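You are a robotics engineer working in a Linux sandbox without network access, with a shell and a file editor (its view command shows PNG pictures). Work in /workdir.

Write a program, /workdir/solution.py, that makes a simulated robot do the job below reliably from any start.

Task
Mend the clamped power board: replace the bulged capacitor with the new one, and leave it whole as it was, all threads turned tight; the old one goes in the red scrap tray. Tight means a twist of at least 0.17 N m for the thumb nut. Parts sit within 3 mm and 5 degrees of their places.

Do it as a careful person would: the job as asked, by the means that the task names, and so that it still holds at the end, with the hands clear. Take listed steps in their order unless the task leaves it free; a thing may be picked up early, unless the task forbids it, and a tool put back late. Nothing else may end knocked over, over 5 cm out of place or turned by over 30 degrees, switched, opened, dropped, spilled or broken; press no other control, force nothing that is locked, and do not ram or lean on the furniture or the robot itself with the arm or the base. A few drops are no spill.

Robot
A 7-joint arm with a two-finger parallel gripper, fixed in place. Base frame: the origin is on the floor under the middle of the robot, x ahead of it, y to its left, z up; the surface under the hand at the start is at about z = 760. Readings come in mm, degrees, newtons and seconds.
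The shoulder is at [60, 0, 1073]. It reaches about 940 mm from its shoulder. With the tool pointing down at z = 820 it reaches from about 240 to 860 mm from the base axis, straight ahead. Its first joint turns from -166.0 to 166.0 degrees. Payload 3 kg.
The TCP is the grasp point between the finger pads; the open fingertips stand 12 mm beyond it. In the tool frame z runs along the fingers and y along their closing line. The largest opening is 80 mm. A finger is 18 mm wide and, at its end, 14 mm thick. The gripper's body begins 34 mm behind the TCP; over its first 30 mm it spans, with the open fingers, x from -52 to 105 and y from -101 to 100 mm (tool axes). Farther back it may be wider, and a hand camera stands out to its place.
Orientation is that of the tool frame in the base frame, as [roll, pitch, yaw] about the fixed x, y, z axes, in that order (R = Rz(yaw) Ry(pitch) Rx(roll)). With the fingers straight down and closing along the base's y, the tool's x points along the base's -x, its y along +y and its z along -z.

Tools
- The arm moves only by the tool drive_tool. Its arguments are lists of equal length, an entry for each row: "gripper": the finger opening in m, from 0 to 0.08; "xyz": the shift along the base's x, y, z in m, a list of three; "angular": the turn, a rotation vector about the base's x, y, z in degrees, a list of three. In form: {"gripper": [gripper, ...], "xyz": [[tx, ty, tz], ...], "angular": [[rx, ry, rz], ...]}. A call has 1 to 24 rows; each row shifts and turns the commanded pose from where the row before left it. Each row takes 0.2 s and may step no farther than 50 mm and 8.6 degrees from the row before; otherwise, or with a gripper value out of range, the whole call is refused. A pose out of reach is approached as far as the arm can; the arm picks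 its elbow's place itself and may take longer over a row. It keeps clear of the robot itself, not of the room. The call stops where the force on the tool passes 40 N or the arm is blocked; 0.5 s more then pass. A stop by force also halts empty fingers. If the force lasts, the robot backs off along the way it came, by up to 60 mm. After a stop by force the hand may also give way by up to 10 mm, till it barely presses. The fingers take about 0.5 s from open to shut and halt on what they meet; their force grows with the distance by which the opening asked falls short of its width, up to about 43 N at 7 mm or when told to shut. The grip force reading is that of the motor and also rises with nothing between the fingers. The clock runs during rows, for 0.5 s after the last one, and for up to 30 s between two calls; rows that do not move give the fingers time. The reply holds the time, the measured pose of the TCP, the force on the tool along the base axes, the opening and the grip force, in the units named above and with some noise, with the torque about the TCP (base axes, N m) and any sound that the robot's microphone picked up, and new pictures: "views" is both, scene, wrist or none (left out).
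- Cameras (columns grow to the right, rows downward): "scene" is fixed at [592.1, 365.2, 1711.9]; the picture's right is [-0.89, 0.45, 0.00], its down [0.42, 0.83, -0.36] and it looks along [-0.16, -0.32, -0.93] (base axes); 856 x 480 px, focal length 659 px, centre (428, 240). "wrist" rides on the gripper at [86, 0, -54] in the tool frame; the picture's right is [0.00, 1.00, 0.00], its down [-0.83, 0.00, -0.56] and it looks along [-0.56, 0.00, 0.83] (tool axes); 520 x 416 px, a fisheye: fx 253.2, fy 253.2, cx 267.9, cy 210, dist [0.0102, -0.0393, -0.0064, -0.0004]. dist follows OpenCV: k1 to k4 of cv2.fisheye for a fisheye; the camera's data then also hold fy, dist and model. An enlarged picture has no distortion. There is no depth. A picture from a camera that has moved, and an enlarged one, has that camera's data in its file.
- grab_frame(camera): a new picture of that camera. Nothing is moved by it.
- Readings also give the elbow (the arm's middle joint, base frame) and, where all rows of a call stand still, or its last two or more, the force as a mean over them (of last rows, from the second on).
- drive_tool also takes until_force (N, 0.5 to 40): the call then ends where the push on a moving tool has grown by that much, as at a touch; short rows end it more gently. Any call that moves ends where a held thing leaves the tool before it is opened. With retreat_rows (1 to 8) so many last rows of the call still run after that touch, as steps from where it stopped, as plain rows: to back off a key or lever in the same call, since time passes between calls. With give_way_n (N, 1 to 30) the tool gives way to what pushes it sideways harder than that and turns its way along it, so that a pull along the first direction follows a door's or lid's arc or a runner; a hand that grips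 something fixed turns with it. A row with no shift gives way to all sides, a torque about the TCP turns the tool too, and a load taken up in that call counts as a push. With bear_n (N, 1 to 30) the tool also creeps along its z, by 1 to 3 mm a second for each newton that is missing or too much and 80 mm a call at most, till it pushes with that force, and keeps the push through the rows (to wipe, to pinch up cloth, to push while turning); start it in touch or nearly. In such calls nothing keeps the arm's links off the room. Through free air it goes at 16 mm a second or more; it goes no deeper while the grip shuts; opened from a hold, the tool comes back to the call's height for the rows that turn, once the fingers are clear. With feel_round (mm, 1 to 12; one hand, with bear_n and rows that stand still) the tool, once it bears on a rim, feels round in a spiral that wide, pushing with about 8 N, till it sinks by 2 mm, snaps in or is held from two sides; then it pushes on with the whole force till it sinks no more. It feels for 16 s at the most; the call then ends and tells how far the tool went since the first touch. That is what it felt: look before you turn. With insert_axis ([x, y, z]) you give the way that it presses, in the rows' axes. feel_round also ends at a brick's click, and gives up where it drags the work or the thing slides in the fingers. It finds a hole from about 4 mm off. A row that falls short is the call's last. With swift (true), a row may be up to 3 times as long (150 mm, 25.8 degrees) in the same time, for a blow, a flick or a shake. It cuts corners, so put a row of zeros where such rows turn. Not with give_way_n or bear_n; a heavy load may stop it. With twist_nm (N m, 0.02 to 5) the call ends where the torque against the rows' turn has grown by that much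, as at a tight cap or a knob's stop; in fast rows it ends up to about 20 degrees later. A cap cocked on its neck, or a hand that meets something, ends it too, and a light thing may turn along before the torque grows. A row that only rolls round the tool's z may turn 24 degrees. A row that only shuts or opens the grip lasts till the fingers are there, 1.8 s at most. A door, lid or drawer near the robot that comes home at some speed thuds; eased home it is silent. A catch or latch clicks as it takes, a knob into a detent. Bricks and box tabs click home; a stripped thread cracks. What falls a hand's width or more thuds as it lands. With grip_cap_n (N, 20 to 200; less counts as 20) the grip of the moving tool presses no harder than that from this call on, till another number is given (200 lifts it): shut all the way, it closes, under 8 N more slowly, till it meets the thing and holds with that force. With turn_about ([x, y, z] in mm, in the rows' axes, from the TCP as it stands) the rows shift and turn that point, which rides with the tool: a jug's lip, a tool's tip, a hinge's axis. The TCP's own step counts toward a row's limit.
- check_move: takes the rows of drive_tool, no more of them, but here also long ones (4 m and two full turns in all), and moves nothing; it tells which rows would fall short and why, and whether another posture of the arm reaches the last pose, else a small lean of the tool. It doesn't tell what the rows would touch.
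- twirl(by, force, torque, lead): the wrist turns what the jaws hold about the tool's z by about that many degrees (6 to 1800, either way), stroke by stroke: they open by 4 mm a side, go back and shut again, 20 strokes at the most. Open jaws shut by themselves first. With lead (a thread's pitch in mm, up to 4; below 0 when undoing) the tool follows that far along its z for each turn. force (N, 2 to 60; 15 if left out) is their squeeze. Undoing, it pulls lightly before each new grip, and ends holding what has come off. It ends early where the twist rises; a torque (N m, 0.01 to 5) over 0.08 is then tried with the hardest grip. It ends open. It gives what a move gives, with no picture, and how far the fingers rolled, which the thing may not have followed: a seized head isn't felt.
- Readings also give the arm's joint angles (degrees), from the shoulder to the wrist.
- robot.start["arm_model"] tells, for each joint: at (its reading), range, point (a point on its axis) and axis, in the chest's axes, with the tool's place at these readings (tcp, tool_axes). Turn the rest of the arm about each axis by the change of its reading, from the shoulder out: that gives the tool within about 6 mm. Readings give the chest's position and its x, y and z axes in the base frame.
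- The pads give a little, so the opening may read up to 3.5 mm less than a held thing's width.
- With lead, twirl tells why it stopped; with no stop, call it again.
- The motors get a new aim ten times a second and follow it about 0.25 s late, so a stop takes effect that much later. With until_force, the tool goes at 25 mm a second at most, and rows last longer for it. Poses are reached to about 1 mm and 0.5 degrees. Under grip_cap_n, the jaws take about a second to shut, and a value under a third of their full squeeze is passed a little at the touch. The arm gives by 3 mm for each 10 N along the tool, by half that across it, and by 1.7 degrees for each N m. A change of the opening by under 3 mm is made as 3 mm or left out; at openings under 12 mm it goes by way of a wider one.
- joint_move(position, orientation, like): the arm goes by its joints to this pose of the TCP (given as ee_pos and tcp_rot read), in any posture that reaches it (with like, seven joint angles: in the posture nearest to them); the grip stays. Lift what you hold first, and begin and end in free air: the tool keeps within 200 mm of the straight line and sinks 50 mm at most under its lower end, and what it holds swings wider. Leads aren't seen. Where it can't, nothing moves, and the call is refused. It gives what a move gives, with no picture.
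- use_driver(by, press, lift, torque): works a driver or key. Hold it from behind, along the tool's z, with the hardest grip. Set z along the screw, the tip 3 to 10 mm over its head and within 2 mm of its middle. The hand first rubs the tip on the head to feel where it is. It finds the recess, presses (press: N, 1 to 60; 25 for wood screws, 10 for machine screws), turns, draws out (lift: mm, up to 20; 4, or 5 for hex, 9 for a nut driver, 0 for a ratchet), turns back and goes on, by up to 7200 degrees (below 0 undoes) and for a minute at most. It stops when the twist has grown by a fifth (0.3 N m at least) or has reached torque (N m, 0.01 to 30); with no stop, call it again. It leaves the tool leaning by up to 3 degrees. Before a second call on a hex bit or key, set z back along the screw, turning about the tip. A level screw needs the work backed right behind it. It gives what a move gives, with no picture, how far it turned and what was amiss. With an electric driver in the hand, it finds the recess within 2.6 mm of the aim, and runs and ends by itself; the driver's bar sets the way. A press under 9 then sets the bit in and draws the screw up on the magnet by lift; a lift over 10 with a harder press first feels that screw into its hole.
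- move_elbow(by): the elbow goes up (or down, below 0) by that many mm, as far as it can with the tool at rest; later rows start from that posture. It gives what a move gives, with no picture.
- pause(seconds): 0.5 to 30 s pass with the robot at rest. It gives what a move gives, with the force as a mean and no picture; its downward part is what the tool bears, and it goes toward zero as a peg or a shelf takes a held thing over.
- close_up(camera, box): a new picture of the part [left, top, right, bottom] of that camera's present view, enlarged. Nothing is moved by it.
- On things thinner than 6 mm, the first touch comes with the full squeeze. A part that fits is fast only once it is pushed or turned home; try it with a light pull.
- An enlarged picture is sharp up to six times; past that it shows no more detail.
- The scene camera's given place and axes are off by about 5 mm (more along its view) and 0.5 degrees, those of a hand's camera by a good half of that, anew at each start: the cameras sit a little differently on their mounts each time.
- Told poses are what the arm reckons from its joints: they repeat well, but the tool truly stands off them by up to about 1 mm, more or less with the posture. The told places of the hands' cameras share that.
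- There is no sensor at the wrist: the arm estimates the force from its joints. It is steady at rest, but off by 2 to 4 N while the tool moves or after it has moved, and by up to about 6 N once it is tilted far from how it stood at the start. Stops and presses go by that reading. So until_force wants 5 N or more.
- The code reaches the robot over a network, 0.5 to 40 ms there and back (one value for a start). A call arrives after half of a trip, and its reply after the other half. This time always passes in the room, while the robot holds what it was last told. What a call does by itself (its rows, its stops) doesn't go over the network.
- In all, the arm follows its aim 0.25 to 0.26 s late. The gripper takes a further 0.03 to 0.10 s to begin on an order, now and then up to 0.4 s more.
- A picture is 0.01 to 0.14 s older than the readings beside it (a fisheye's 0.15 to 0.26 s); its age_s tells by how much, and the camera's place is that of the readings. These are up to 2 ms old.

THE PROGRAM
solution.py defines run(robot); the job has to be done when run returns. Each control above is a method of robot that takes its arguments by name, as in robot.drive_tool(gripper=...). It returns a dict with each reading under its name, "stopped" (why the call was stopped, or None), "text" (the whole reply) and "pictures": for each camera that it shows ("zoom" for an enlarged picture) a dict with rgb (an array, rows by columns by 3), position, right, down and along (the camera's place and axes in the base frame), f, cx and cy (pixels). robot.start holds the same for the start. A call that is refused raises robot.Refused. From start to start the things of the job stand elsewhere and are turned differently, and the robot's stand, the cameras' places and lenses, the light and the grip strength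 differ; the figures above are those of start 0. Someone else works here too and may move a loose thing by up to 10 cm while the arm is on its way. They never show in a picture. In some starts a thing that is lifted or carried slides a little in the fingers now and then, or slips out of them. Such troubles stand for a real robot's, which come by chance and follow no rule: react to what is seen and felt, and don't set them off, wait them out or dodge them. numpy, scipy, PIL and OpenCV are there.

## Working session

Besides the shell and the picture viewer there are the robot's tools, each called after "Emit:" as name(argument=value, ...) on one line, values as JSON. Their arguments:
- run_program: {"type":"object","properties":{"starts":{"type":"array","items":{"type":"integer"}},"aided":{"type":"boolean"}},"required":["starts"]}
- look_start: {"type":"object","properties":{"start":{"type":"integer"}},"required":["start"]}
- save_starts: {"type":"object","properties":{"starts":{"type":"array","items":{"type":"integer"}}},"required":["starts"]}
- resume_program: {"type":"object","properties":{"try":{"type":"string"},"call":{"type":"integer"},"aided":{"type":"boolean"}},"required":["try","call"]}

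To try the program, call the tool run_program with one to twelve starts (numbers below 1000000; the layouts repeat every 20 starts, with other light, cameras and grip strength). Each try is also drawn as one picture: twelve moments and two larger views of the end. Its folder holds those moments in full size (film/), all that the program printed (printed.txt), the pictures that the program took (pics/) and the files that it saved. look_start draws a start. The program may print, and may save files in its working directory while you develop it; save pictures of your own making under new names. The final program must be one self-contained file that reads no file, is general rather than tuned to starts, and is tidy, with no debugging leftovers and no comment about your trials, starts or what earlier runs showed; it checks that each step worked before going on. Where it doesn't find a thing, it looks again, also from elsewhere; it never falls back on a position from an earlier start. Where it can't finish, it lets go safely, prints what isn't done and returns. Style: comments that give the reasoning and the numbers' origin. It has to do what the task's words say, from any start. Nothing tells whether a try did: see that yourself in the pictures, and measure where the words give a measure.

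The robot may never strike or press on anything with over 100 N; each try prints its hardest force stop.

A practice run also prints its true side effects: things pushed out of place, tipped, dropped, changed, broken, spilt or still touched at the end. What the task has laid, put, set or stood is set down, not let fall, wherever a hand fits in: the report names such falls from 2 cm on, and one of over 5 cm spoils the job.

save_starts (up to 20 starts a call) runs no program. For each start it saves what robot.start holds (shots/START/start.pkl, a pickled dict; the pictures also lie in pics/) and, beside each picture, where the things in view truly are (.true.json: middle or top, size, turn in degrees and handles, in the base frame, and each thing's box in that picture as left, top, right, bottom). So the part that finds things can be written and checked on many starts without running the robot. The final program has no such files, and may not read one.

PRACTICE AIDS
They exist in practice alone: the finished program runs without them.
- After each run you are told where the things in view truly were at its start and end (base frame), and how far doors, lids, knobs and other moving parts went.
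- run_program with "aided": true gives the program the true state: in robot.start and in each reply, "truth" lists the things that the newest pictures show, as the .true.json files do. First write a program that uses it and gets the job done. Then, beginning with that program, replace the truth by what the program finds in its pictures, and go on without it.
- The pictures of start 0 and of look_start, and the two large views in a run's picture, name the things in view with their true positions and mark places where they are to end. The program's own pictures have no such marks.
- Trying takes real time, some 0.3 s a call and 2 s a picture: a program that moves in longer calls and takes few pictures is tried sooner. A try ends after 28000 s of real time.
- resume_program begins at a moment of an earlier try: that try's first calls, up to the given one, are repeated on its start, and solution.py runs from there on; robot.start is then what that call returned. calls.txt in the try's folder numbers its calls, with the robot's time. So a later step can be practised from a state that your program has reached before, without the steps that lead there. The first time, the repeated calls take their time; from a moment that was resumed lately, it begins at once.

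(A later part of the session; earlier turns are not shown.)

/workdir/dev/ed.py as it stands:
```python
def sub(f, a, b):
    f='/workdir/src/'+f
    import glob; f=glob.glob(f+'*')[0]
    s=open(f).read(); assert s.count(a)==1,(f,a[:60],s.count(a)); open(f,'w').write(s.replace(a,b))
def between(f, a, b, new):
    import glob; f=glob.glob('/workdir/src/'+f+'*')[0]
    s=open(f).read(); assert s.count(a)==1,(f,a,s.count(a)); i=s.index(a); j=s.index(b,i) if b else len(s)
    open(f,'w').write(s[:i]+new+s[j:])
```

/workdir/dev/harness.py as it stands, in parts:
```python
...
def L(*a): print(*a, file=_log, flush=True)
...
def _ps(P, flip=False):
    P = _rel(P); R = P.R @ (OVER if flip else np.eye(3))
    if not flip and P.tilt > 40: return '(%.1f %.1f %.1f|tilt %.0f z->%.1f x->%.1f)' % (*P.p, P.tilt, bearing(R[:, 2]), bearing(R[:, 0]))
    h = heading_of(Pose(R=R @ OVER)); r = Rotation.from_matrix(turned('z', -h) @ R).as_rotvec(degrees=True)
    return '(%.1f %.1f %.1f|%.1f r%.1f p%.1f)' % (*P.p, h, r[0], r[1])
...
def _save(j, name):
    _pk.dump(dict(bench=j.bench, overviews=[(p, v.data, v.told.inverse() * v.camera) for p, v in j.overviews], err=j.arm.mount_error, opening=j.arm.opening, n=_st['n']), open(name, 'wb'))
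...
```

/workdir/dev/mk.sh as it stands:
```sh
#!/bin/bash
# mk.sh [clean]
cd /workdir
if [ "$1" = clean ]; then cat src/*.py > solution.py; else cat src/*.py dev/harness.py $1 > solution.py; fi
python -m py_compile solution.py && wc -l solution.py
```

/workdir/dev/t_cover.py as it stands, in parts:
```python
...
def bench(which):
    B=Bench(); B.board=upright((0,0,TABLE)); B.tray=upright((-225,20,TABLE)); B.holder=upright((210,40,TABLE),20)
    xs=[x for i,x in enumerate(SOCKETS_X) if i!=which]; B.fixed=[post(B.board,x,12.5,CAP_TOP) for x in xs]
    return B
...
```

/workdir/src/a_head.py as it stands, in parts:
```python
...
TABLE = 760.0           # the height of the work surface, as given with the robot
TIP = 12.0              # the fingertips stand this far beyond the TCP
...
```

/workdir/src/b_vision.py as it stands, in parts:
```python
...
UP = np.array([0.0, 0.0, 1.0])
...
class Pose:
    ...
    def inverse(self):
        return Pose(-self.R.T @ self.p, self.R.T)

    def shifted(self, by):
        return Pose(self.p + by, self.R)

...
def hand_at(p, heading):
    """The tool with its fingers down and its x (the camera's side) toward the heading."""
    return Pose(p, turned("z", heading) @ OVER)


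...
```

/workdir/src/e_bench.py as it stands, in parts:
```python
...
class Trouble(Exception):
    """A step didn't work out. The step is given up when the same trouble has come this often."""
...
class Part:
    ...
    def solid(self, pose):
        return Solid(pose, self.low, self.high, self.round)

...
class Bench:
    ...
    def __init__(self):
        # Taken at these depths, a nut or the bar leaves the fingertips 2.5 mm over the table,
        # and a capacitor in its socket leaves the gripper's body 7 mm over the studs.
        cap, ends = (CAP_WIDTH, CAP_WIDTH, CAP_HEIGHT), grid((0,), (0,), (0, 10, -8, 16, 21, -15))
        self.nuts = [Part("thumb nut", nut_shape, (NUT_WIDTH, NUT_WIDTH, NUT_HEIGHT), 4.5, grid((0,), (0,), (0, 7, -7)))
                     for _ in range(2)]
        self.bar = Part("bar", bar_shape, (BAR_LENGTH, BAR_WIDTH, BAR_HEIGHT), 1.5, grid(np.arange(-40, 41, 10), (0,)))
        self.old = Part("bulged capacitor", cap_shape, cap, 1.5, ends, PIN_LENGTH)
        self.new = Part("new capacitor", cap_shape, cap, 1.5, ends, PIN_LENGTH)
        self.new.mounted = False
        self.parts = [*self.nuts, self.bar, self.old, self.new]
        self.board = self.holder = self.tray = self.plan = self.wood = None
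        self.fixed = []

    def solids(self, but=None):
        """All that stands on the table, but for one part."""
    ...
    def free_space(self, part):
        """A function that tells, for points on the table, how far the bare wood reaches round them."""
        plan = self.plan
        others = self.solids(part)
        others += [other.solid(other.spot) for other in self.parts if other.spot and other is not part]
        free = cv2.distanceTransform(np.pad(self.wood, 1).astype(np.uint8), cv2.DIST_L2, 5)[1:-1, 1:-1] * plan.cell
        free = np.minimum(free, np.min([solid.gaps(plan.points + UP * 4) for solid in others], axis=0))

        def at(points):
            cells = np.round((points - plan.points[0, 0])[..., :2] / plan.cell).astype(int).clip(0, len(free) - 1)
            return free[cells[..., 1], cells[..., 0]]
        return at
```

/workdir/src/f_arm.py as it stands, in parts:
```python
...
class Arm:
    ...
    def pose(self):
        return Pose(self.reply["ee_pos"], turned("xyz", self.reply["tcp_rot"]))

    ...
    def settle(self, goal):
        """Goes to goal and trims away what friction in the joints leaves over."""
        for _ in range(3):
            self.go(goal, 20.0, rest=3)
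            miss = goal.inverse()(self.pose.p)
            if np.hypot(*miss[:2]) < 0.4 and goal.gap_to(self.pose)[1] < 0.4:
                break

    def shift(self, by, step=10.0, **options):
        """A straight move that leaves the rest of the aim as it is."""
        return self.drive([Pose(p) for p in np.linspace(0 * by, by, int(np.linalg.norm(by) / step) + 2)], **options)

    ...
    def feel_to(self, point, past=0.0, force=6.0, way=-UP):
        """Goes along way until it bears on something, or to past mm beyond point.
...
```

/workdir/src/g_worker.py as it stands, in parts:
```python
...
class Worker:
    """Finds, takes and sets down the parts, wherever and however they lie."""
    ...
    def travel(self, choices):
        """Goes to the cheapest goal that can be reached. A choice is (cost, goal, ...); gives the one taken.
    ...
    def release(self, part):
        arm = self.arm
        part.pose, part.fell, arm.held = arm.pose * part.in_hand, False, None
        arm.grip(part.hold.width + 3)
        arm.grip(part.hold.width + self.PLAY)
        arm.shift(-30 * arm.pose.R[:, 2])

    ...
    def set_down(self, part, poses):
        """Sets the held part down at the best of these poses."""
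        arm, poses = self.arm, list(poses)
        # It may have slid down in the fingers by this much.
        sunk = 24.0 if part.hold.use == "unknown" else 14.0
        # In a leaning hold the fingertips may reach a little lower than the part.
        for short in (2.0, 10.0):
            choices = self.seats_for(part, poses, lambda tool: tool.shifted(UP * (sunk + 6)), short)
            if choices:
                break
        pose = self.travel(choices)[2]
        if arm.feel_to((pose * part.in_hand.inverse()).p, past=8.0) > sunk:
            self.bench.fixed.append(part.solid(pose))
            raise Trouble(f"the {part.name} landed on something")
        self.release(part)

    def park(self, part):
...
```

Emit:
run_program(starts=[48120,48121,48122,48123,48124,48125,48126,48127,48128,48129])

```text
start 48120: the program ran to its end; ended at 1200 s after 434 calls; force stops 0; side effects: none; picture: runs/074_start48120/film.png
truly, at the start (base frame, mm): hold-down bar middle [552.0, 99.0, 830.0], turned -45.0 degrees; new capacitor middle [749.0, 28.0, 785.0], turned -72.0 degrees; thumb nut middle [485.0, 165.0, 841.0], turned -45.0 degrees; thumb nut middle [618.0, 33.0, 841.0], turned -45.0 degrees; bulged capacitor middle [552.0, 99.0, 806.0], turned -45.0 degrees; scrap top [407.0, 272.0, 764.0], turned -45.0 degrees; red scrap tray middle [407.0, 272.0, 775.0], turned -45.0 degrees
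truly, at the end (base frame, mm): hold-down bar middle [552.0, 99.0, 830.0], turned -45.0 degrees; new capacitor middle [552.0, 99.0, 806.0], turned -45.0 degrees; thumb nut middle [485.0, 165.0, 841.0], turned 82.0 degrees; thumb nut middle [618.0, 33.0, 841.0], turned -175.0 degrees; bulged capacitor middle [396.0, 258.0, 776.0], turned -45.0 degrees; scrap top [407.0, 272.0, 764.0], turned -45.0 degrees; red scrap tray middle [407.0, 272.0, 775.0], turned -45.0 degrees; small parts cabinet middle [647.0, 350.0, 884.0], turned 135.0 degrees
The board is mended.

start 48121: the program ran to its end; ended at 1204 s after 432 calls; force stops 0; side effects: none; picture: runs/074_start48121/film.png
truly, at the start (base frame, mm): hold-down bar middle [220.0, 410.0, 830.0], turned 0.0 degrees; new capacitor middle [476.0, 485.0, 785.0], turned 16.0 degrees; thumb nut middle [126.0, 410.0, 841.0], turned 0.0 degrees; thumb nut middle [314.0, 410.0, 841.0], turned 0.0 degrees; bulged capacitor middle [220.0, 410.0, 806.0], turned 0.0 degrees; scrap top [-5.0, 430.0, 764.0], turned 0.0 degrees; red scrap tray middle [-5.0, 430.0, 775.0], turned 0.0 degrees; small parts cabinet middle [110.0, 655.0, 884.0], turned 180.0 degrees
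truly, at the end (base frame, mm): hold-down bar middle [220.0, 410.0, 830.0], turned 0.0 degrees; new capacitor middle [220.0, 410.0, 806.0], turned 0.0 degrees; thumb nut middle [126.0, 410.0, 841.0], turned 153.0 degrees; thumb nut middle [314.0, 410.0, 841.0], turned -155.0 degrees; bulged capacitor middle [-4.0, 403.0, 776.0], turned 0.0 degrees; scrap top [-5.0, 430.0, 764.0], turned 0.0 degrees; red scrap tray middle [-5.0, 430.0, 775.0], turned 0.0 degrees; small parts cabinet middle [110.0, 655.0, 884.0], turned 180.0 degrees
The board is mended.

start 48122: the program ran to its end; ended at 1192 s after 429 calls; force stops 0; side effects: none; picture: runs/074_start48122/film.png
truly, at the start (base frame, mm): hold-down bar middle [587.0, 205.0, 830.0], turned -45.0 degrees; new capacitor middle [781.0, 34.0, 785.0], turned -30.0 degrees; thumb nut middle [520.0, 272.0, 841.0], turned -45.0 degrees; thumb nut middle [653.0, 139.0, 841.0], turned -45.0 degrees; bulged capacitor middle [587.0, 205.0, 806.0], turned -45.0 degrees; scrap top [442.0, 378.0, 764.0], turned -45.0 degrees
truly, at the end (base frame, mm): hold-down bar middle [587.0, 206.0, 830.0], turned -45.0 degrees; new capacitor middle [587.0, 205.0, 806.0], turned -45.0 degrees; thumb nut middle [520.0, 272.0, 841.0], turned 115.0 degrees; thumb nut middle [653.0, 139.0, 841.0], turned -111.0 degrees; bulged capacitor middle [428.0, 362.0, 776.0], turned -45.0 degrees; scrap top [442.0, 378.0, 764.0], turned -45.0 degrees; red scrap tray middle [442.0, 378.0, 775.0], turned -45.0 degrees; small parts cabinet middle [682.0, 456.0, 884.0], turned 135.0 degrees
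The board is mended.

start 48123: the program ran to its end; ended at 1321 s after 461 calls; force stops 0; side effects: none; picture: runs/074_start48123/film.png
truly, at the start (base frame, mm): hold-down bar middle [481.0, 311.0, 830.0], turned -45.0 degrees; new capacitor middle [668.0, 221.0, 785.0], turned -57.0 degrees; thumb nut middle [414.0, 378.0, 841.0], turned -45.0 degrees; thumb nut middle [547.0, 245.0, 841.0], turned -45.0 degrees; bulged capacitor middle [481.0, 311.0, 806.0], turned -45.0 degrees; scrap top [336.0, 484.0, 764.0], turned -45.0 degrees; capacitor holder middle [668.0, 221.0, 768.0], turned -57.0 degrees
truly, at the end (base frame, mm): hold-down bar middle [481.0, 311.0, 830.0], turned -45.0 degrees; new capacitor middle [481.0, 311.0, 806.0], turned -45.0 degrees; thumb nut middle [414.0, 378.0, 841.0], turned 110.0 degrees; thumb nut middle [547.0, 245.0, 841.0], turned -145.0 degrees; bulged capacitor middle [317.0, 463.0, 776.0], turned -46.0 degrees; scrap top [336.0, 484.0, 764.0], turned -45.0 degrees; red scrap tray middle [336.0, 484.0, 775.0], turned -45.0 degrees; small parts cabinet middle [576.0, 562.0, 884.0], turned 135.0 degrees; small drawer marked RESISTORS middle [661.0, 488.0, 967.0], slid to 0.0 (shut 0.0, open 110.0)
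truly, parts that move: small drawer marked RESISTORS slides from 0 (shut) to 110 (open) mm: 0 at the start, 0 to 0 on the way, 0 at the end
The board is mended.

start 48124: the program ran to its end; ended at 1212 s after 423 calls; force stops 0; side effects: none; picture: runs/074_start48124/film.png
truly, at the start (base frame, mm): hold-down bar middle [410.0, -170.0, 830.0], turned -90.0 degrees; new capacitor middle [428.0, -414.0, 785.0], turned -68.0 degrees; thumb nut middle [410.0, -76.0, 841.0], turned -90.0 degrees; thumb nut middle [410.0, -264.0, 841.0], turned -90.0 degrees; bulged capacitor middle [410.0, -170.0, 806.0], turned -90.0 degrees; scrap top [430.0, 55.0, 764.0], turned -90.0 degrees; small parts cabinet middle [655.0, -60.0, 884.0], turned 90.0 degrees; red scrap tray middle [430.0, 55.0, 775.0], turned -90.0 degrees; capacitor holder middle [428.0, -414.0, 768.0], turned -68.0 degrees
truly, at the end (base frame, mm): hold-down bar middle [410.0, -170.0, 830.0], turned -90.0 degrees; new capacitor middle [410.0, -170.0, 806.0], turned -90.0 degrees; thumb nut middle [410.0, -76.0, 841.0], turned -110.0 degrees; thumb nut middle [410.0, -264.0, 841.0], turned -69.0 degrees; bulged capacitor middle [411.0, 54.0, 776.0], turned -90.0 degrees; scrap top [430.0, 55.0, 764.0], turned -90.0 degrees; red scrap tray middle [430.0, 55.0, 775.0], turned -90.0 degrees; small parts cabinet middle [655.0, -60.0, 884.0], turned 90.0 degrees
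The board is mended.

start 48125: the program ran to its end; ended at 1270 s after 476 calls; force stops 0; side effects: none; picture: runs/074_start48125/film.png
truly, at the start (base frame, mm): hold-down bar middle [481.0, 240.0, 830.0], turned -45.0 degrees; new capacitor middle [631.0, 102.0, 785.0], turned -50.0 degrees; thumb nut middle [414.0, 307.0, 841.0], turned -45.0 degrees; thumb nut middle [547.0, 174.0, 841.0], turned -45.0 degrees; bulged capacitor middle [481.0, 240.0, 806.0], turned -45.0 degrees; scrap top [336.0, 414.0, 764.0], turned -45.0 degrees; red scrap tray middle [336.0, 414.0, 775.0], turned -45.0 degrees
truly, at the end (base frame, mm): hold-down bar middle [481.0, 240.0, 830.0], turned -45.0 degrees; new capacitor middle [481.0, 240.0, 806.0], turned -45.0 degrees; thumb nut middle [414.0, 307.0, 841.0], turned 70.0 degrees; thumb nut middle [547.0, 174.0, 841.0], turned 77.0 degrees; bulged capacitor middle [321.0, 401.0, 776.0], turned -45.0 degrees; scrap top [336.0, 414.0, 764.0], turned -45.0 degrees; red scrap tray middle [336.0, 414.0, 775.0], turned -45.0 degrees; small parts cabinet middle [576.0, 491.0, 884.0], turned 135.0 degrees
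Trying again: the thumb nut is stuck.
Trying again: the thumb nut is stuck.
The board is mended.

start 48126: the program ran to its end; ended at 1234 s after 443 calls; force stops 0; side effects: none; picture: runs/074_start48126/film.png
truly, at the start (base frame, mm): hold-down bar middle [410.0, 240.0, 830.0], turned -45.0 degrees; new capacitor middle [559.0, 41.0, 785.0], turned -41.0 degrees; thumb nut middle [344.0, 307.0, 841.0], turned -45.0 degrees; thumb nut middle [477.0, 174.0, 841.0], turned -45.0 degrees; bulged capacitor middle [410.0, 240.0, 806.0], turned -45.0 degrees; scrap top [265.0, 414.0, 764.0], turned -45.0 degrees; red scrap tray middle [265.0, 414.0, 775.0], turned -45.0 degrees; small parts cabinet middle [506.0, 491.0, 884.0], turned 135.0 degrees
truly, at the end (base frame, mm): hold-down bar middle [410.0, 240.0, 830.0], turned -45.0 degrees; new capacitor middle [410.0, 240.0, 806.0], turned -45.0 degrees; thumb nut middle [344.0, 307.0, 841.0], turned -113.0 degrees; thumb nut middle [477.0, 174.0, 841.0], turned -161.0 degrees; bulged capacitor middle [248.0, 399.0, 776.0], turned -45.0 degrees; scrap top [265.0, 414.0, 764.0], turned -45.0 degrees; red scrap tray middle [265.0, 414.0, 775.0], turned -45.0 degrees; small parts cabinet middle [506.0, 491.0, 884.0], turned 135.0 degrees
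The board is mended.

start 48127: the program ran to its end; ended at 1209 s after 432 calls; force stops 0; side effects: none; picture: runs/074_start48127/film.png
truly, at the start (base frame, mm): hold-down bar middle [516.0, 276.0, 830.0], turned -45.0 degrees; new capacitor middle [686.0, 142.0, 785.0], turned -38.0 degrees; thumb nut middle [450.0, 342.0, 841.0], turned -45.0 degrees; thumb nut middle [583.0, 209.0, 841.0], turned -45.0 degrees; bulged capacitor middle [516.0, 276.0, 806.0], turned -45.0 degrees; scrap top [371.0, 449.0, 764.0], turned -45.0 degrees; small drawer marked SALVAGE middle [538.0, 611.0, 967.0], slid to 0.0 (shut 0.0, open 110.0); small drawer marked CELLS middle [538.0, 611.0, 911.0], slid to 0.0 (shut 0.0, open 110.0); small drawer marked FEET middle [617.0, 532.0, 967.0], slid to 0.0 (shut 0.0, open 110.0); red scrap tray middle [371.0, 449.0, 775.0], turned -45.0 degrees; small drawer marked LENSES middle [617.0, 532.0, 911.0], slid to 0.0 (shut 0.0, open 110.0); small parts cabinet middle [612.0, 527.0, 884.0], turned 135.0 degrees; small drawer marked RESISTORS middle [696.0, 453.0, 967.0], slid to 0.0 (shut 0.0, open 110.0)
truly, at the end (base frame, mm): hold-down bar middle [516.0, 276.0, 830.0], turned -45.0 degrees; new capacitor middle [516.0, 276.0, 806.0], turned -45.0 degrees; thumb nut middle [450.0, 342.0, 841.0], turned 111.0 degrees; thumb nut middle [583.0, 209.0, 841.0], turned -115.0 degrees; bulged capacitor middle [357.0, 438.0, 776.0], turned -45.0 degrees; scrap top [371.0, 449.0, 764.0], turned -45.0 degrees; red scrap tray middle [371.0, 449.0, 775.0], turned -45.0 degrees; small drawer marked SALVAGE middle [538.0, 611.0, 967.0], slid to 0.0 (shut 0.0, open 110.0); small drawer marked CELLS middle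 [538.0, 611.0, 911.0], slid to 0.0 (shut 0.0, open 110.0); small drawer marked FEET middle [617.0, 532.0, 967.0], slid to 0.0 (shut 0.0, open 110.0); small drawer marked LENSES middle [617.0, 532.0, 911.0], slid to 0.0 (shut 0.0, open 110.0); small parts cabinet middle [612.0, 527.0, 884.0], turned 135.0 degrees; small drawer marked RESISTORS middle [696.0, 453.0, 967.0], slid to 0.0 (shut 0.0, open 110.0)
truly, parts that move: small drawer marked SALVAGE slides from 0 (shut) to 110 (open) mm: 0 at the start, 0 to 0 on the way, 0 at the end; small drawer marked CELLS slides from 0 (shut) to 110 (open) mm: 0 at the start, 0 to 0 on the way, 0 at the end; small drawer marked FEET slides from 0 (shut) to 110 (open) mm: 0 at the start, 0 to 0 on the way, 0 at the end; small drawer marked LENSES slides from 0 (shut) to 110 (open) mm: 0 at the start, 0 to 0 on the way, 0 at the end; small drawer marked RESISTORS slides from 0 (shut) to 110 (open) mm: 0 at the start, 0 to 0 on the way, 0 at the end
The board is mended.

start 48128: the program ran to its end; ended at 4068 s after 1343 calls; force stops 0; side effects: none; picture: runs/074_start48128/film.png
truly, at the start (base frame, mm): hold-down bar middle [510.0, -170.0, 830.0], turned -90.0 degrees; new capacitor middle [438.0, -371.0, 785.0], turned -83.0 degrees; thumb nut middle [510.0, -76.0, 841.0], turned -90.0 degrees; thumb nut middle [510.0, -264.0, 841.0], turned -90.0 degrees; bulged capacitor middle [510.0, -170.0, 806.0], turned -90.0 degrees; scrap top [530.0, 55.0, 764.0], turned -90.0 degrees; red scrap tray middle [530.0, 55.0, 775.0], turned -90.0 degrees; small parts cabinet middle [755.0, -60.0, 884.0], turned 90.0 degrees; capacitor holder middle [438.0, -371.0, 768.0], turned -83.0 degrees
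truly, at the end (base frame, mm): hold-down bar middle [416.0, -11.0, 764.0], turned -90.0 degrees; new capacitor middle [438.0, -371.0, 785.0], turned -83.0 degrees; thumb nut middle [415.0, -171.0, 767.0], turned 48.0 degrees; thumb nut middle [521.0, -370.0, 767.0], turned 41.0 degrees; bulged capacitor middle [533.0, 55.0, 776.0], turned -128.0 degrees; scrap top [530.0, 55.0, 764.0], turned -90.0 degrees; capacitor holder middle [438.0, -371.0, 768.0], turned -83.0 degrees; small parts cabinet middle [755.0, -60.0, 884.0], turned 90.0 degrees; red scrap tray middle [530.0, 55.0, 775.0], turned -90.0 degrees
Trying again: the bulged capacitor landed on something.
Trying again: the bulged capacitor landed on something.
Trying again: the bulged capacitor slipped out of the fingers.
Trying again: the bulged capacitor isn't to be found.
Trying again: the bulged capacitor isn't to be found.
Stopped: the bulged capacitor isn't to be found. Not done: put the bulged capacitor in the tray; fit the new capacitor; put the bar back; tighten the first nut; tighten the second nut; see that the bulged capacitor is still in the tray.

start 48129: the program ran to its end; ended at 1752 s after 619 calls; force stops 0; side effects: none; picture: runs/074_start48129/film.png
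truly, at the start (base frame, mm): hold-down bar middle [552.0, 170.0, 830.0], turned -45.0 degrees; new capacitor middle [757.0, 26.0, 785.0], turned -67.0 degrees; thumb nut middle [485.0, 236.0, 841.0], turned -45.0 degrees; thumb nut middle [618.0, 103.0, 841.0], turned -45.0 degrees; bulged capacitor middle [552.0, 170.0, 806.0], turned -45.0 degrees; scrap top [407.0, 343.0, 764.0], turned -45.0 degrees
truly, at the end (base frame, mm): hold-down bar middle [552.0, 170.0, 830.0], turned -45.0 degrees; new capacitor middle [552.0, 170.0, 806.0], turned -45.0 degrees; thumb nut middle [485.0, 236.0, 841.0], turned -66.0 degrees; thumb nut middle [618.0, 103.0, 841.0], turned -114.0 degrees; bulged capacitor middle [392.0, 326.0, 776.0], turned -45.0 degrees; scrap top [407.0, 343.0, 764.0], turned -45.0 degrees; red scrap tray middle [407.0, 343.0, 775.0], turned -45.0 degrees; small parts cabinet middle [647.0, 421.0, 884.0], turned 135.0 degrees
Trying again: the bar isn't where it was a moment ago.
Trying again: there was no room for the fingers at the bar.
Trying again: there was no room for the fingers at the bar.
Trying again: there was no room for the fingers at the bar.
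Trying again: there was no room for the fingers at the bar.
Trying again: there was no room for the fingers at the bar.
Trying again: the bar slipped out of the fingers.
The board is mended.
```

View /workdir/runs/074_start48128/film.png

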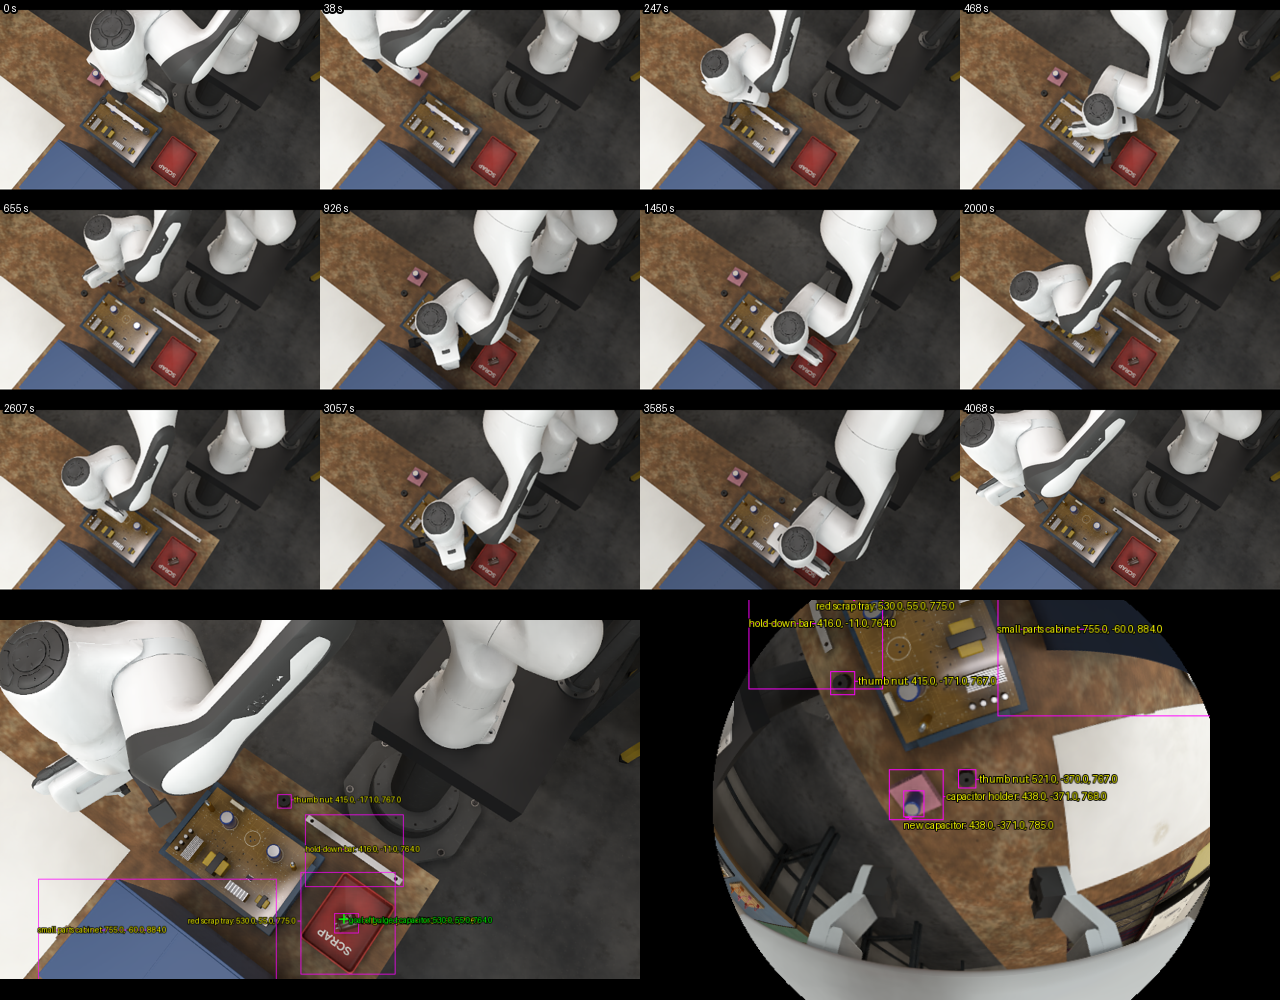

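```bash
cd /workdir; sed -n 185,300p runs/074_start48128/calls.txt | awk '{printf "%s:%s:%s ", $1, int($2), substr($4,1,5)}'; echo; ls runs/074_start48128/pics | head -150 | tr '\n' ' ' | sed 's/[0-9a-z_]*\.json //g' | cut -c1-1500; ls runs/074_start48128/pics | wc -l
```

```text
185:606:drive 186:607:drive 187:609:drive 188:611:joint 189:611:check 190:614:drive 191:615:drive 192:615:close 193:621:check 194:624:drive 195:625:drive 196:625:close 197:626:check 198:631:drive 199:633:drive 200:634:drive 201:634:close 202:654:check 203:658:drive 204:662:drive 205:663:drive 206:663:close 207:665:drive 208:668:drive 209:670:drive 210:672:drive 211:673:check 212:674:drive 213:677:drive 214:678:drive 215:678:grab_ 216:679:check 217:680:drive 218:685:drive 219:688:drive 220:689:drive 221:691:drive 222:692:drive 223:692:check 224:693:drive 225:695:drive 226:696:drive 227:696:close 228:697:check 229:697:drive 230:698:drive 231:698:close 232:710:check 233:712:drive 234:714:drive 235:714:grab_ 236:715:check 237:717:drive 238:718:drive 239:718:close 240:729:check 241:732:drive 242:733:drive 243:733:close 244:734:check 245:739:drive 246:739:drive 247:739:close 248:748:check 249:750:drive 250:751:drive 251:751:close 252:762:check 253:763:drive 254:764:drive 255:764:close 256:774:check 257:777:drive 258:778:drive 259:778:close 260:779:check 261:783:drive 262:784:drive 263:784:close 264:789:check 265:791:drive 266:792:drive 267:792:close 268:802:check 269:806:drive 270:807:drive 271:807:close 272:808:check 273:813:drive 274:814:drive 275:814:close 276:821:check 277:824:drive 278:824:drive 279:824:close 280:836:check 281:840:drive 282:841:drive 283:841:close 284:842:check 285:847:drive 286:848:drive 287:848:close 288:878:check 289:880:drive 290:881:drive 291:881:close 292:901:check 293:902:drive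 294:906:drive 295:912:drive 296:916:drive 297:917:drive 298:917:close 299:925:check 300:930:drive 
000_scene.png 000_wrist.png 004_wrist.png 009_zoom.png 010_zoom.png 014_zoom.png 019_zoom.png 024_zoom.png 028_zoom.png 033_zoom.png 037_zoom.png 042_wrist.png 047_wrist.png 051_wrist.png 056_zoom.png 063_wrist.png 072_zoom.png 077_zoom.png 099_zoom.png 1003_zoom.png 1009_zoom.png 1013_wrist.png 1017_zoom.png 1021_zoom.png 1025_zoom.png 1029_zoom.png 1033_zoom.png 1037_zoom.png 1041_zoom.png 1045_zoom.png 1052_zoom.png 1058_zoom.png 105_wrist.png 1062_zoom.png 1066_zoom.png 1070_zoom.png 1077_zoom.png 1084_zoom.png 1089_zoom.png 1094_zoom.png 1102_zoom.png 1109_zoom.png 1113_zoom.png 1117_zoom.png 1121_zoom.png 1131_wrist.png 1135_zoom.png 1139_zoom.png 1143_zoom.png 1147_zoom.png 114_zoom.png 1151_zoom.png 1155_zoom.png 1159_zoom.png 1164_zoom.png 1168_zoom.png 1172_zoom.png 1176_zoom.png 1180_zoom.png 1184_zoom.png 1188_zoom.png 1192_zoom.png 1196_zoom.png 1200_zoom.png 1204_zoom.png 1208_zoom.png 1212_zoom.png 1217_zoom.png 121_zoom.png 1223_wrist.png 1227_zoom.png 1232_zoom.png 1237_zoom.png 1241_zoom.png 1245_zoom.png 
572
```

```bash
cd /workdir; sed -n 150,186p runs/074_start48128/calls.txt | awk '{printf "%s:%s:%s ", $1, int($2), substr($4,1,5)}'; echo; python - <<'EOF'
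import glob,cv2,numpy as np,re,json
fs=sorted(glob.glob('runs/074_start48128/pics/*.png'), key=lambda f:int(re.findall(r'(\d+)_',f.split('/')[-1])[0]))
fs=[f for f in fs if 160<=int(f.split('/')[-1].split('_')[0])<=233]
ims=[]
for f in fs[:15]:
    im=cv2.resize(cv2.imread(f),(256,220)); cv2.putText(im,f.split('/')[-1],(4,16),0,0.5,(0,255,0),1); ims.append(im)
    print(f.split('/')[-1], np.round(json.load(open(f[:-4]+'.json')).get('position',[0,0,0])), end='; ')
while len(ims)%5: ims.append(ims[0]*0)
cv2.imwrite('dev/t.png',np.vstack([np.hstack(ims[i:i+5]) for i in range(0,len(ims),5)]))
EOF
```

```text
150:542:drive 151:543:drive 152:543:grab_ 153:546:drive 154:547:joint 155:547:check 156:548:drive 157:549:drive 158:549:grab_ 159:552:check 160:555:drive 161:558:drive 162:559:drive 163:562:drive 164:564:drive 165:566:drive 166:566:check 167:567:drive 168:570:drive 169:571:drive 170:571:grab_ 171:572:check 172:575:drive 173:579:drive 174:581:drive 175:582:drive 176:583:drive 177:588:check 178:589:drive 179:592:drive 180:596:drive 181:598:drive 182:599:drive 183:600:drive 184:605:check 185:606:drive 186:607:drive 
172_wrist.png [329. -14. 927.]; 179_wrist.png [ 408. -171. 1094.]; 191_wrist.png [445.  53. 995.]; 215_zoom.png [ 329. -293.  926.]; 219_zoom.png [ 437. -356.  926.]; 224_zoom.png [ 436. -194.  927.]; 230_zoom.png [ 322. -308.  866.]; 
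```

View /workdir/dev/t.png

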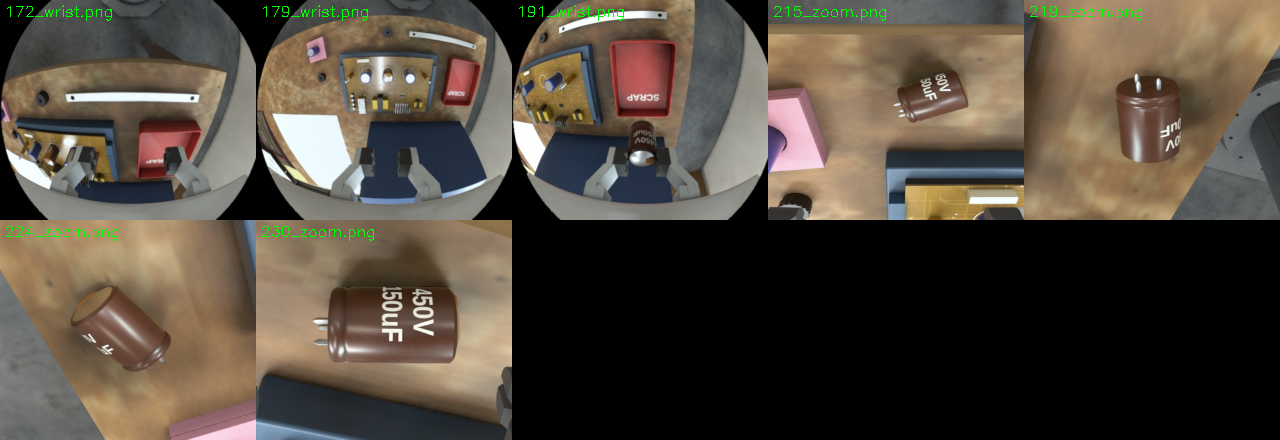

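```bash
cd /workdir; cat > solution.py <<'EOF'
import numpy as np, cv2
def run(robot):
    s = robot.start
    print(s['ee_pos'], s['tcp_rot'], s['wrist_force'], s['width'], s['stopped'])
    r = robot.grab_frame(camera='wrist')
    cv2.imwrite('now.png', r['pictures']['wrist']['rgb'][:, :, ::-1])
    print([(t['name'], t.get('centre'), t.get('tilt')) for t in r.get('truth', []) if 'bulg' in t['name']])
EOF
```

```text
(no output)
```

Emit:
resume_program(try="074_start48128", call=174, aided=true)

```text
start 48128: the program ran to its end; ended at 581 s after 1 calls; force stops 0; side effects: rc worn is still touched; picture: runs/075_start48128/film.png
truly, at the start (base frame, mm): hold-down bar middle [510.0, -170.0, 830.0], turned -90.0 degrees; new capacitor middle [438.0, -371.0, 785.0], turned -83.0 degrees; thumb nut middle [510.0, -76.0, 841.0], turned -90.0 degrees; thumb nut middle [510.0, -264.0, 841.0], turned -90.0 degrees; bulged capacitor middle [510.0, -170.0, 806.0], turned -90.0 degrees; scrap top [530.0, 55.0, 764.0], turned -90.0 degrees; red scrap tray middle [530.0, 55.0, 775.0], turned -90.0 degrees; small parts cabinet middle [755.0, -60.0, 884.0], turned 90.0 degrees; capacitor holder middle [438.0, -371.0, 768.0], turned -83.0 degrees
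truly, at the end (base frame, mm): hold-down bar middle [416.0, -11.0, 764.0], turned -90.0 degrees; new capacitor middle [438.0, -371.0, 785.0], turned -83.0 degrees; thumb nut middle [415.0, -171.0, 767.0], turned 48.0 degrees; thumb nut middle [521.0, -370.0, 767.0], turned 41.0 degrees; bulged capacitor middle [533.0, 54.0, 785.0], turned -90.0 degrees; scrap top [530.0, 55.0, 764.0], turned -90.0 degrees; red scrap tray middle [530.0, 55.0, 775.0], turned -90.0 degrees; small parts cabinet middle [755.0, -60.0, 884.0], turned 90.0 degrees; capacitor holder middle [438.0, -371.0, 768.0], turned -83.0 degrees
[532.2, 51.8, 809.2] [179.9, 0.5, -90.3] [1.0, -0.5, 1.3] 23.5 stopped in row 5: the force on the tool changed by as much as was asked; the commanded pose now lies on the row's line, as far along as the tool got
[('bulged capacitor', [533.0, 54.0, 785.0], 0)]
```

```bash
cd /workdir; cp solution.py dev/t_state.py; cp dev/sol_071.py solution.py; grep -n "set_down<scrap\|feel_to<set_down" runs/066_start3005/log.txt | grep "scrap" | cut -c1-170; grep -n "bulged" runs/066_start3005/log.txt | cut -c1-170 | head
```

```text
213:179 t566 go<travel<set_down<scrap (-225.0 23.2 129.9|-0.4 r-0.2 p0.2) F [0.4, 0.1, 1.5] w 24.2 38.0 q7 -75.7 E-11 g242  
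215:180 t570 shift<feel_to<travel<set_down<scrap (-224.7 23.2 56.4|0.2 r-0.2 p0.2) F [-0.8, -1.1, 1.4] w 24.2 37.4 q7 -72.3 E-21 g225  
217:181 t574 shift<feel_to<set_down<scrap (-225.1 23.3 34.7|0.2 r-0.2 p0.2) F [-0.2, 0.9, 1.8] w 24.2 38.3 q7 -71.0 E-22 g224  stopped in row 13: the force on the tool ch
219:182 t574 grip<release<set_down<scrap (-225.0 23.2 34.6|0.2 r-0.2 p0.2) F [-0.1, 0.7, 1.3] w 28.2 0.0 q7 -71.0 E-22 g224  
221:183 t576 grip<release<set_down<scrap (-225.0 23.2 34.7|0.2 r-0.2 p0.2) F [0.0, 0.8, 1.3] w 34.2 0.1 q7 -71.0 E-21 g224  
223:184 t577 shift<release<set_down<scrap (-224.8 23.0 64.9|0.2 r-0.2 p0.2) F [0.1, 0.5, 0.1] w 34.2 0.1 q7 -72.5 E-21 g226  
6:      TRUTH bulged capacit(481 240 806|-45 t0)
51:47 t45 go<travel<view_from<find_bulged<take_stock<sur (0.4 0.1 125.4|-90.1 r0.0 p-0.1) F [-1.6, 0.3, -0.3] w 20.0 0.1 q7 -17.1 E+8 g262  
52:48 t46 steady<look_at<find_bulged<take_stock<survey (0.1 -0.1 125.5|-90.1 r0.0 p-0.0) F [-1.6, 0.2, -0.3] w 20.0 0.1 q7 -17.1 E+7 g262  
53:49 close_up look_at<find_bulged<take_stock<survey
191:==== STEP bulged capacitor scrap after call 159
202:      TRUTH bulged capacit(-1 -0 46|-0 t1)
204:      TRUTH bulged capacit(1 -0 68|-0 t1)
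205:    >> take bulged capacitor fitting w25.0 tool [  0.   0. -10.] [0. 0. 0.] cpu 3.2
207:      TRUTH bulged capacit(1 -0 121|-0 t1)
209:      TRUTH bulged capacit(-225 21 171|-89 t1)
```

```bash
cd /workdir; sed -n 58,135p runs/074_start48125/calls.txt | awk '{printf "%s:%s:%s ", $1, int($2), substr($4,1,2)}'; echo; cat > dev/pics.py <<'EOF'
import glob,cv2,numpy as np,re,json,sys
d=glob.glob('/workdir/runs/'+sys.argv[1]+'*')[0]; a,b=int(sys.argv[2]),int(sys.argv[3]); pat=sys.argv[4] if len(sys.argv)>4 else ''
n=lambda f:int(f.split('/')[-1].split('_')[0])
fs=[f for f in sorted(glob.glob(d+'/pics/*%s.png'%pat),key=n) if a<=n(f)<=b]
print(len(fs)); fs=fs[::max(1,-(-len(fs)//20))]
ims=[]
for f in fs[:20]:
    im=cv2.resize(cv2.imread(f),(256,210)); cv2.putText(im,f.split('/')[-1][:-4],(4,16),0,0.5,(0,255,0),1); ims.append(im)
while len(ims)%5: ims.append(ims[0]*0)
cv2.imwrite('/workdir/dev/t.png',np.vstack([np.hstack(ims[i:i+5]) for i in range(0,len(ims),5)]))
EOF
python dev/pics.py 074_start48129 290 520 wrist
```

```text
58:58:dr 59:59:dr 60:61:dr 61:62:dr 62:126:tw 63:127:dr 64:127:cl 65:128:dr 66:200:tw 67:201:dr 68:201:cl 69:202:dr 70:204:dr 71:205:dr 72:206:dr 73:207:dr 74:208:dr 75:210:dr 76:211:dr 77:213:dr 78:218:jo 79:219:ch 80:221:dr 81:222:dr 82:222:cl 83:222:ch 84:223:dr 85:224:dr 86:226:dr 87:227:dr 88:228:dr 89:263:tw 90:264:dr 91:266:dr 92:272:mo 93:273:mo 94:273:ch 95:275:dr 96:276:mo 97:281:dr 98:284:dr 99:285:dr 100:286:dr 101:287:dr 102:288:ch 103:289:dr 104:293:dr 105:294:dr 106:294:cl 107:297:dr 108:299:jo 109:299:ch 110:300:dr 111:301:dr 112:301:gr 113:301:ch 114:303:dr 115:304:dr 116:306:dr 117:369:tw 118:370:dr 119:370:cl 120:372:dr 121:444:tw 122:445:dr 123:445:cl 124:447:dr 125:448:dr 126:449:dr 127:450:dr 128:452:dr 129:453:dr 130:455:dr 131:460:jo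 132:460:ch 133:462:dr 134:463:dr 135:463:cl 
31
```

View /workdir/dev/t.png

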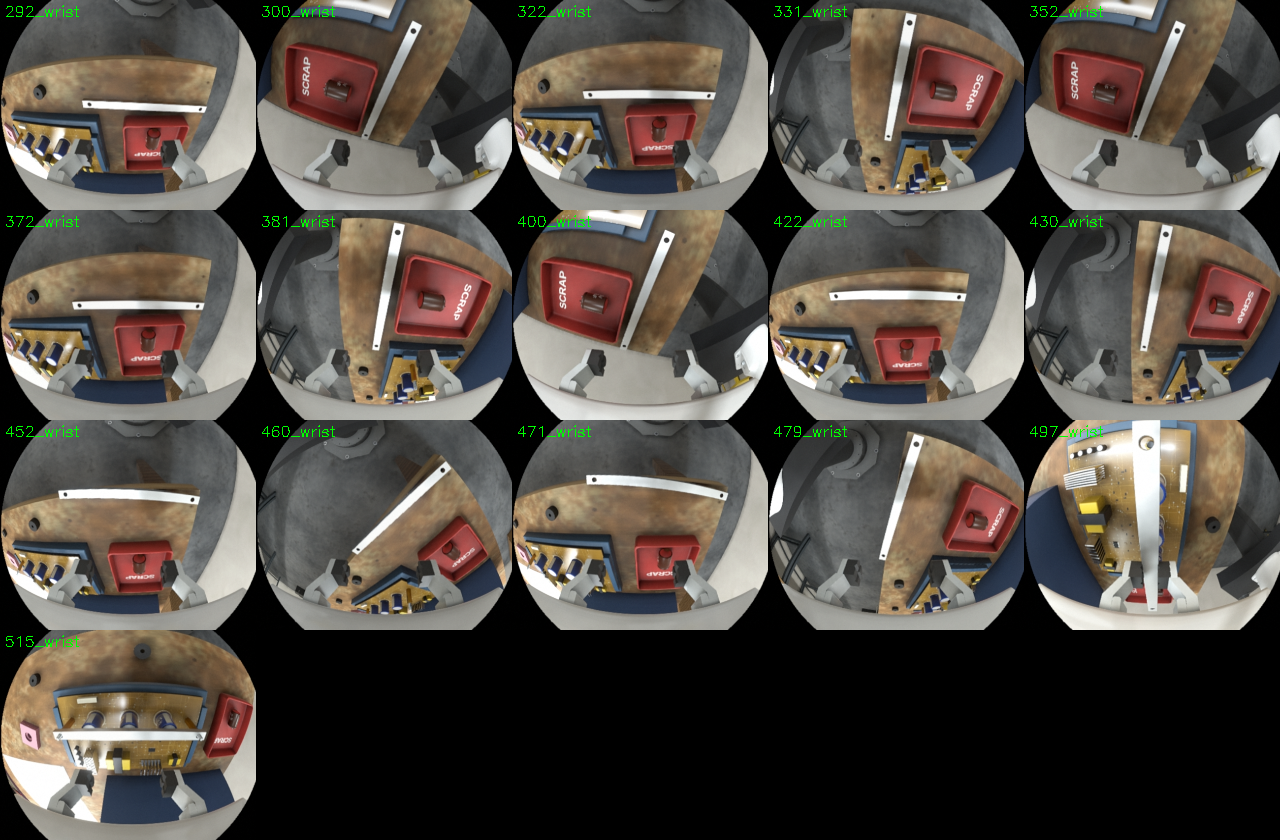

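```bash
cd /workdir; python - <<'EOF'
exec(open('dev/ed.py').read())
sub('g_', '''        # It may have slid down in the fingers by this much.
        sunk = 24.0 if part.hold.use == "unknown" else 14.0
''', '''        # It may have slid down in the fingers by this much; they reach 22 mm down along a capacitor.
        sunk = 14.0 if part.two_faced and part.hold.use != "unknown" else 24.0
''')
sub('g_', '''            self.bench.fixed.append(part.solid(pose))
            raise Trouble(f"the {part.name} landed on something")
        self.release(part)
''', '''            self.bench.avoided.append(part.solid(pose))
            raise Trouble(f"the {part.name} landed on something")
        self.release(part)
        part.pose = pose
''')
sub('e_', "        self.fixed = []\n", "        # The sound capacitors, and places where nothing more is to be set down.\n        self.fixed, self.avoided = [], []\n")
sub('e_', "        others = self.solids(part)\n", "        others = self.solids(part) + self.avoided\n")
EOF
cat > dev/x_shove.py <<'EOF'

# ---- practice only: drags the parked bar up to the tray (and a nut up to the board) before it is taken
_tk0 = Worker.take; _sh = set()
def _tk(s, part, *a):
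    if not part.mounted and part.two_faced and part.pose(part.points)[:, 2].min() < TABLE + 3 and id(part) not in _sh:
        _sh.add(id(part)); b = s.bench.board; here = b.inverse()(part.pose.p); arm = s.arm
        if part.round:
            if here[1] > -60 or abs(here[0]) > 120: return _tk0(s, part, *a)
            to = np.array([here[0], -66.0, here[2]])
        else:
            if here[0] > -100: return _tk0(s, part, *a)
            to = np.array([(-222.0, -200.0, -185.0)[int(b.p[0] + b.p[1]) % 3], -62.0, here[2]])
        L('INJECT shove', part.name, here, to); arm.opening = 0.0
        start = hand_at(part.pose.p + UP * (TIP - 2), b.yaw - 90)
        s.travel([(0, start.shifted(UP * 35))]); arm.settle(start.shifted(UP * 35)); arm.feel_to(start.p, past=1.0)
        arm.shift(UP * (start.p[2] - arm.pose.p[2])); arm.shift(b.R @ (to - here), 3.0, until_force=10); arm.shift(UP * 40)
        raise Trouble('shoved')
    return _tk0(s, part, *a)
Worker.take = _tk
_po0 = Worker.push_out
def _po(s, part):
    _save(s, 'push%d.pkl' % _st['n']); _po0(s, part); L('PUSHED', _ps(part.pose))
Worker.push_out = _po
EOF
dev/mk.sh dev/x_shove.py
```

```text
1898 solution.py
```

Emit:
run_program(starts=[2029,2028,2026], aided=true)

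```text
start 2029: the program ran to its end; ended at 1687 s after 676 calls; force stops 0; side effects: none; picture: runs/076_start2029/film.png
truly, at the start (base frame, mm): hold-down bar middle [552.0, 170.0, 830.0], turned -45.0 degrees; new capacitor middle [757.0, 26.0, 785.0], turned -67.0 degrees; thumb nut middle [485.0, 236.0, 841.0], turned -45.0 degrees; thumb nut middle [618.0, 103.0, 841.0], turned -45.0 degrees; bulged capacitor middle [552.0, 170.0, 806.0], turned -45.0 degrees; scrap top [407.0, 343.0, 764.0], turned -45.0 degrees; red scrap tray middle [407.0, 343.0, 775.0], turned -45.0 degrees; small parts cabinet middle [647.0, 421.0, 884.0], turned 135.0 degrees
truly, at the end (base frame, mm): hold-down bar middle [552.0, 169.0, 830.0], turned -45.0 degrees; new capacitor middle [552.0, 170.0, 806.0], turned -45.0 degrees; thumb nut middle [485.0, 236.0, 841.0], turned 25.0 degrees; thumb nut middle [618.0, 103.0, 841.0], turned 4.0 degrees; bulged capacitor middle [391.0, 329.0, 776.0], turned -46.0 degrees; scrap top [407.0, 343.0, 764.0], turned -45.0 degrees; red scrap tray middle [407.0, 343.0, 775.0], turned -45.0 degrees; small parts cabinet middle [647.0, 421.0, 884.0], turned 135.0 degrees
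Trying again: the bar slipped out of the fingers.
Trying again: the thumb nut slipped out of the fingers.
The board is mended.

start 2028: the program ran to its end; ended at 1333 s after 514 calls; force stops 0; side effects: none; picture: runs/076_start2028/film.png
truly, at the start (base frame, mm): hold-down bar middle [510.0, -170.0, 830.0], turned -90.0 degrees; new capacitor middle [438.0, -371.0, 785.0], turned -83.0 degrees; thumb nut middle [510.0, -76.0, 841.0], turned -90.0 degrees; thumb nut middle [510.0, -264.0, 841.0], turned -90.0 degrees; bulged capacitor middle [510.0, -170.0, 806.0], turned -90.0 degrees; scrap top [530.0, 55.0, 764.0], turned -90.0 degrees; capacitor holder middle [438.0, -371.0, 768.0], turned -83.0 degrees
truly, at the end (base frame, mm): hold-down bar middle [511.0, -170.0, 830.0], turned -90.0 degrees; new capacitor middle [510.0, -170.0, 806.0], turned -90.0 degrees; thumb nut middle [510.0, -76.0, 841.0], turned 71.0 degrees; thumb nut middle [510.0, -264.0, 841.0], turned 166.0 degrees; bulged capacitor middle [507.0, 51.0, 776.0], turned -90.0 degrees; scrap top [530.0, 55.0, 764.0], turned -90.0 degrees; red scrap tray middle [530.0, 55.0, 775.0], turned -90.0 degrees; small parts cabinet middle [755.0, -60.0, 884.0], turned 90.0 degrees
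Looking again: the board isn't to be seen.
Trying again: shoved.
Trying again: shoved.
The board is mended.

start 2026: the program ran to its end; ended at 1245 s after 472 calls; force stops 3, the hardest at 40 N; side effects: none; picture: runs/076_start2026/film.png
truly, at the start (base frame, mm): hold-down bar middle [410.0, 240.0, 830.0], turned -45.0 degrees; new capacitor middle [559.0, 41.0, 785.0], turned -41.0 degrees; thumb nut middle [344.0, 307.0, 841.0], turned -45.0 degrees; thumb nut middle [477.0, 174.0, 841.0], turned -45.0 degrees; bulged capacitor middle [410.0, 240.0, 806.0], turned -45.0 degrees; scrap top [265.0, 414.0, 764.0], turned -45.0 degrees; capacitor holder middle [559.0, 41.0, 768.0], turned -41.0 degrees
truly, at the end (base frame, mm): hold-down bar middle [410.0, 241.0, 830.0], turned -45.0 degrees; new capacitor middle [410.0, 240.0, 806.0], turned -45.0 degrees; thumb nut middle [344.0, 307.0, 841.0], turned 75.0 degrees; thumb nut middle [477.0, 174.0, 841.0], turned -163.0 degrees; bulged capacitor middle [250.0, 400.0, 776.0], turned -45.0 degrees; scrap top [265.0, 414.0, 764.0], turned -45.0 degrees; red scrap tray middle [265.0, 414.0, 775.0], turned -45.0 degrees; small parts cabinet middle [506.0, 491.0, 884.0], turned 135.0 degrees
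Trying again: shoved.
Trying again: the arm was stopped (stopped in row 1: the force on the tool passed its limit at 40 N (the readings are from after the stop); the commanded pose is now the measured one).
The board is mended.
```

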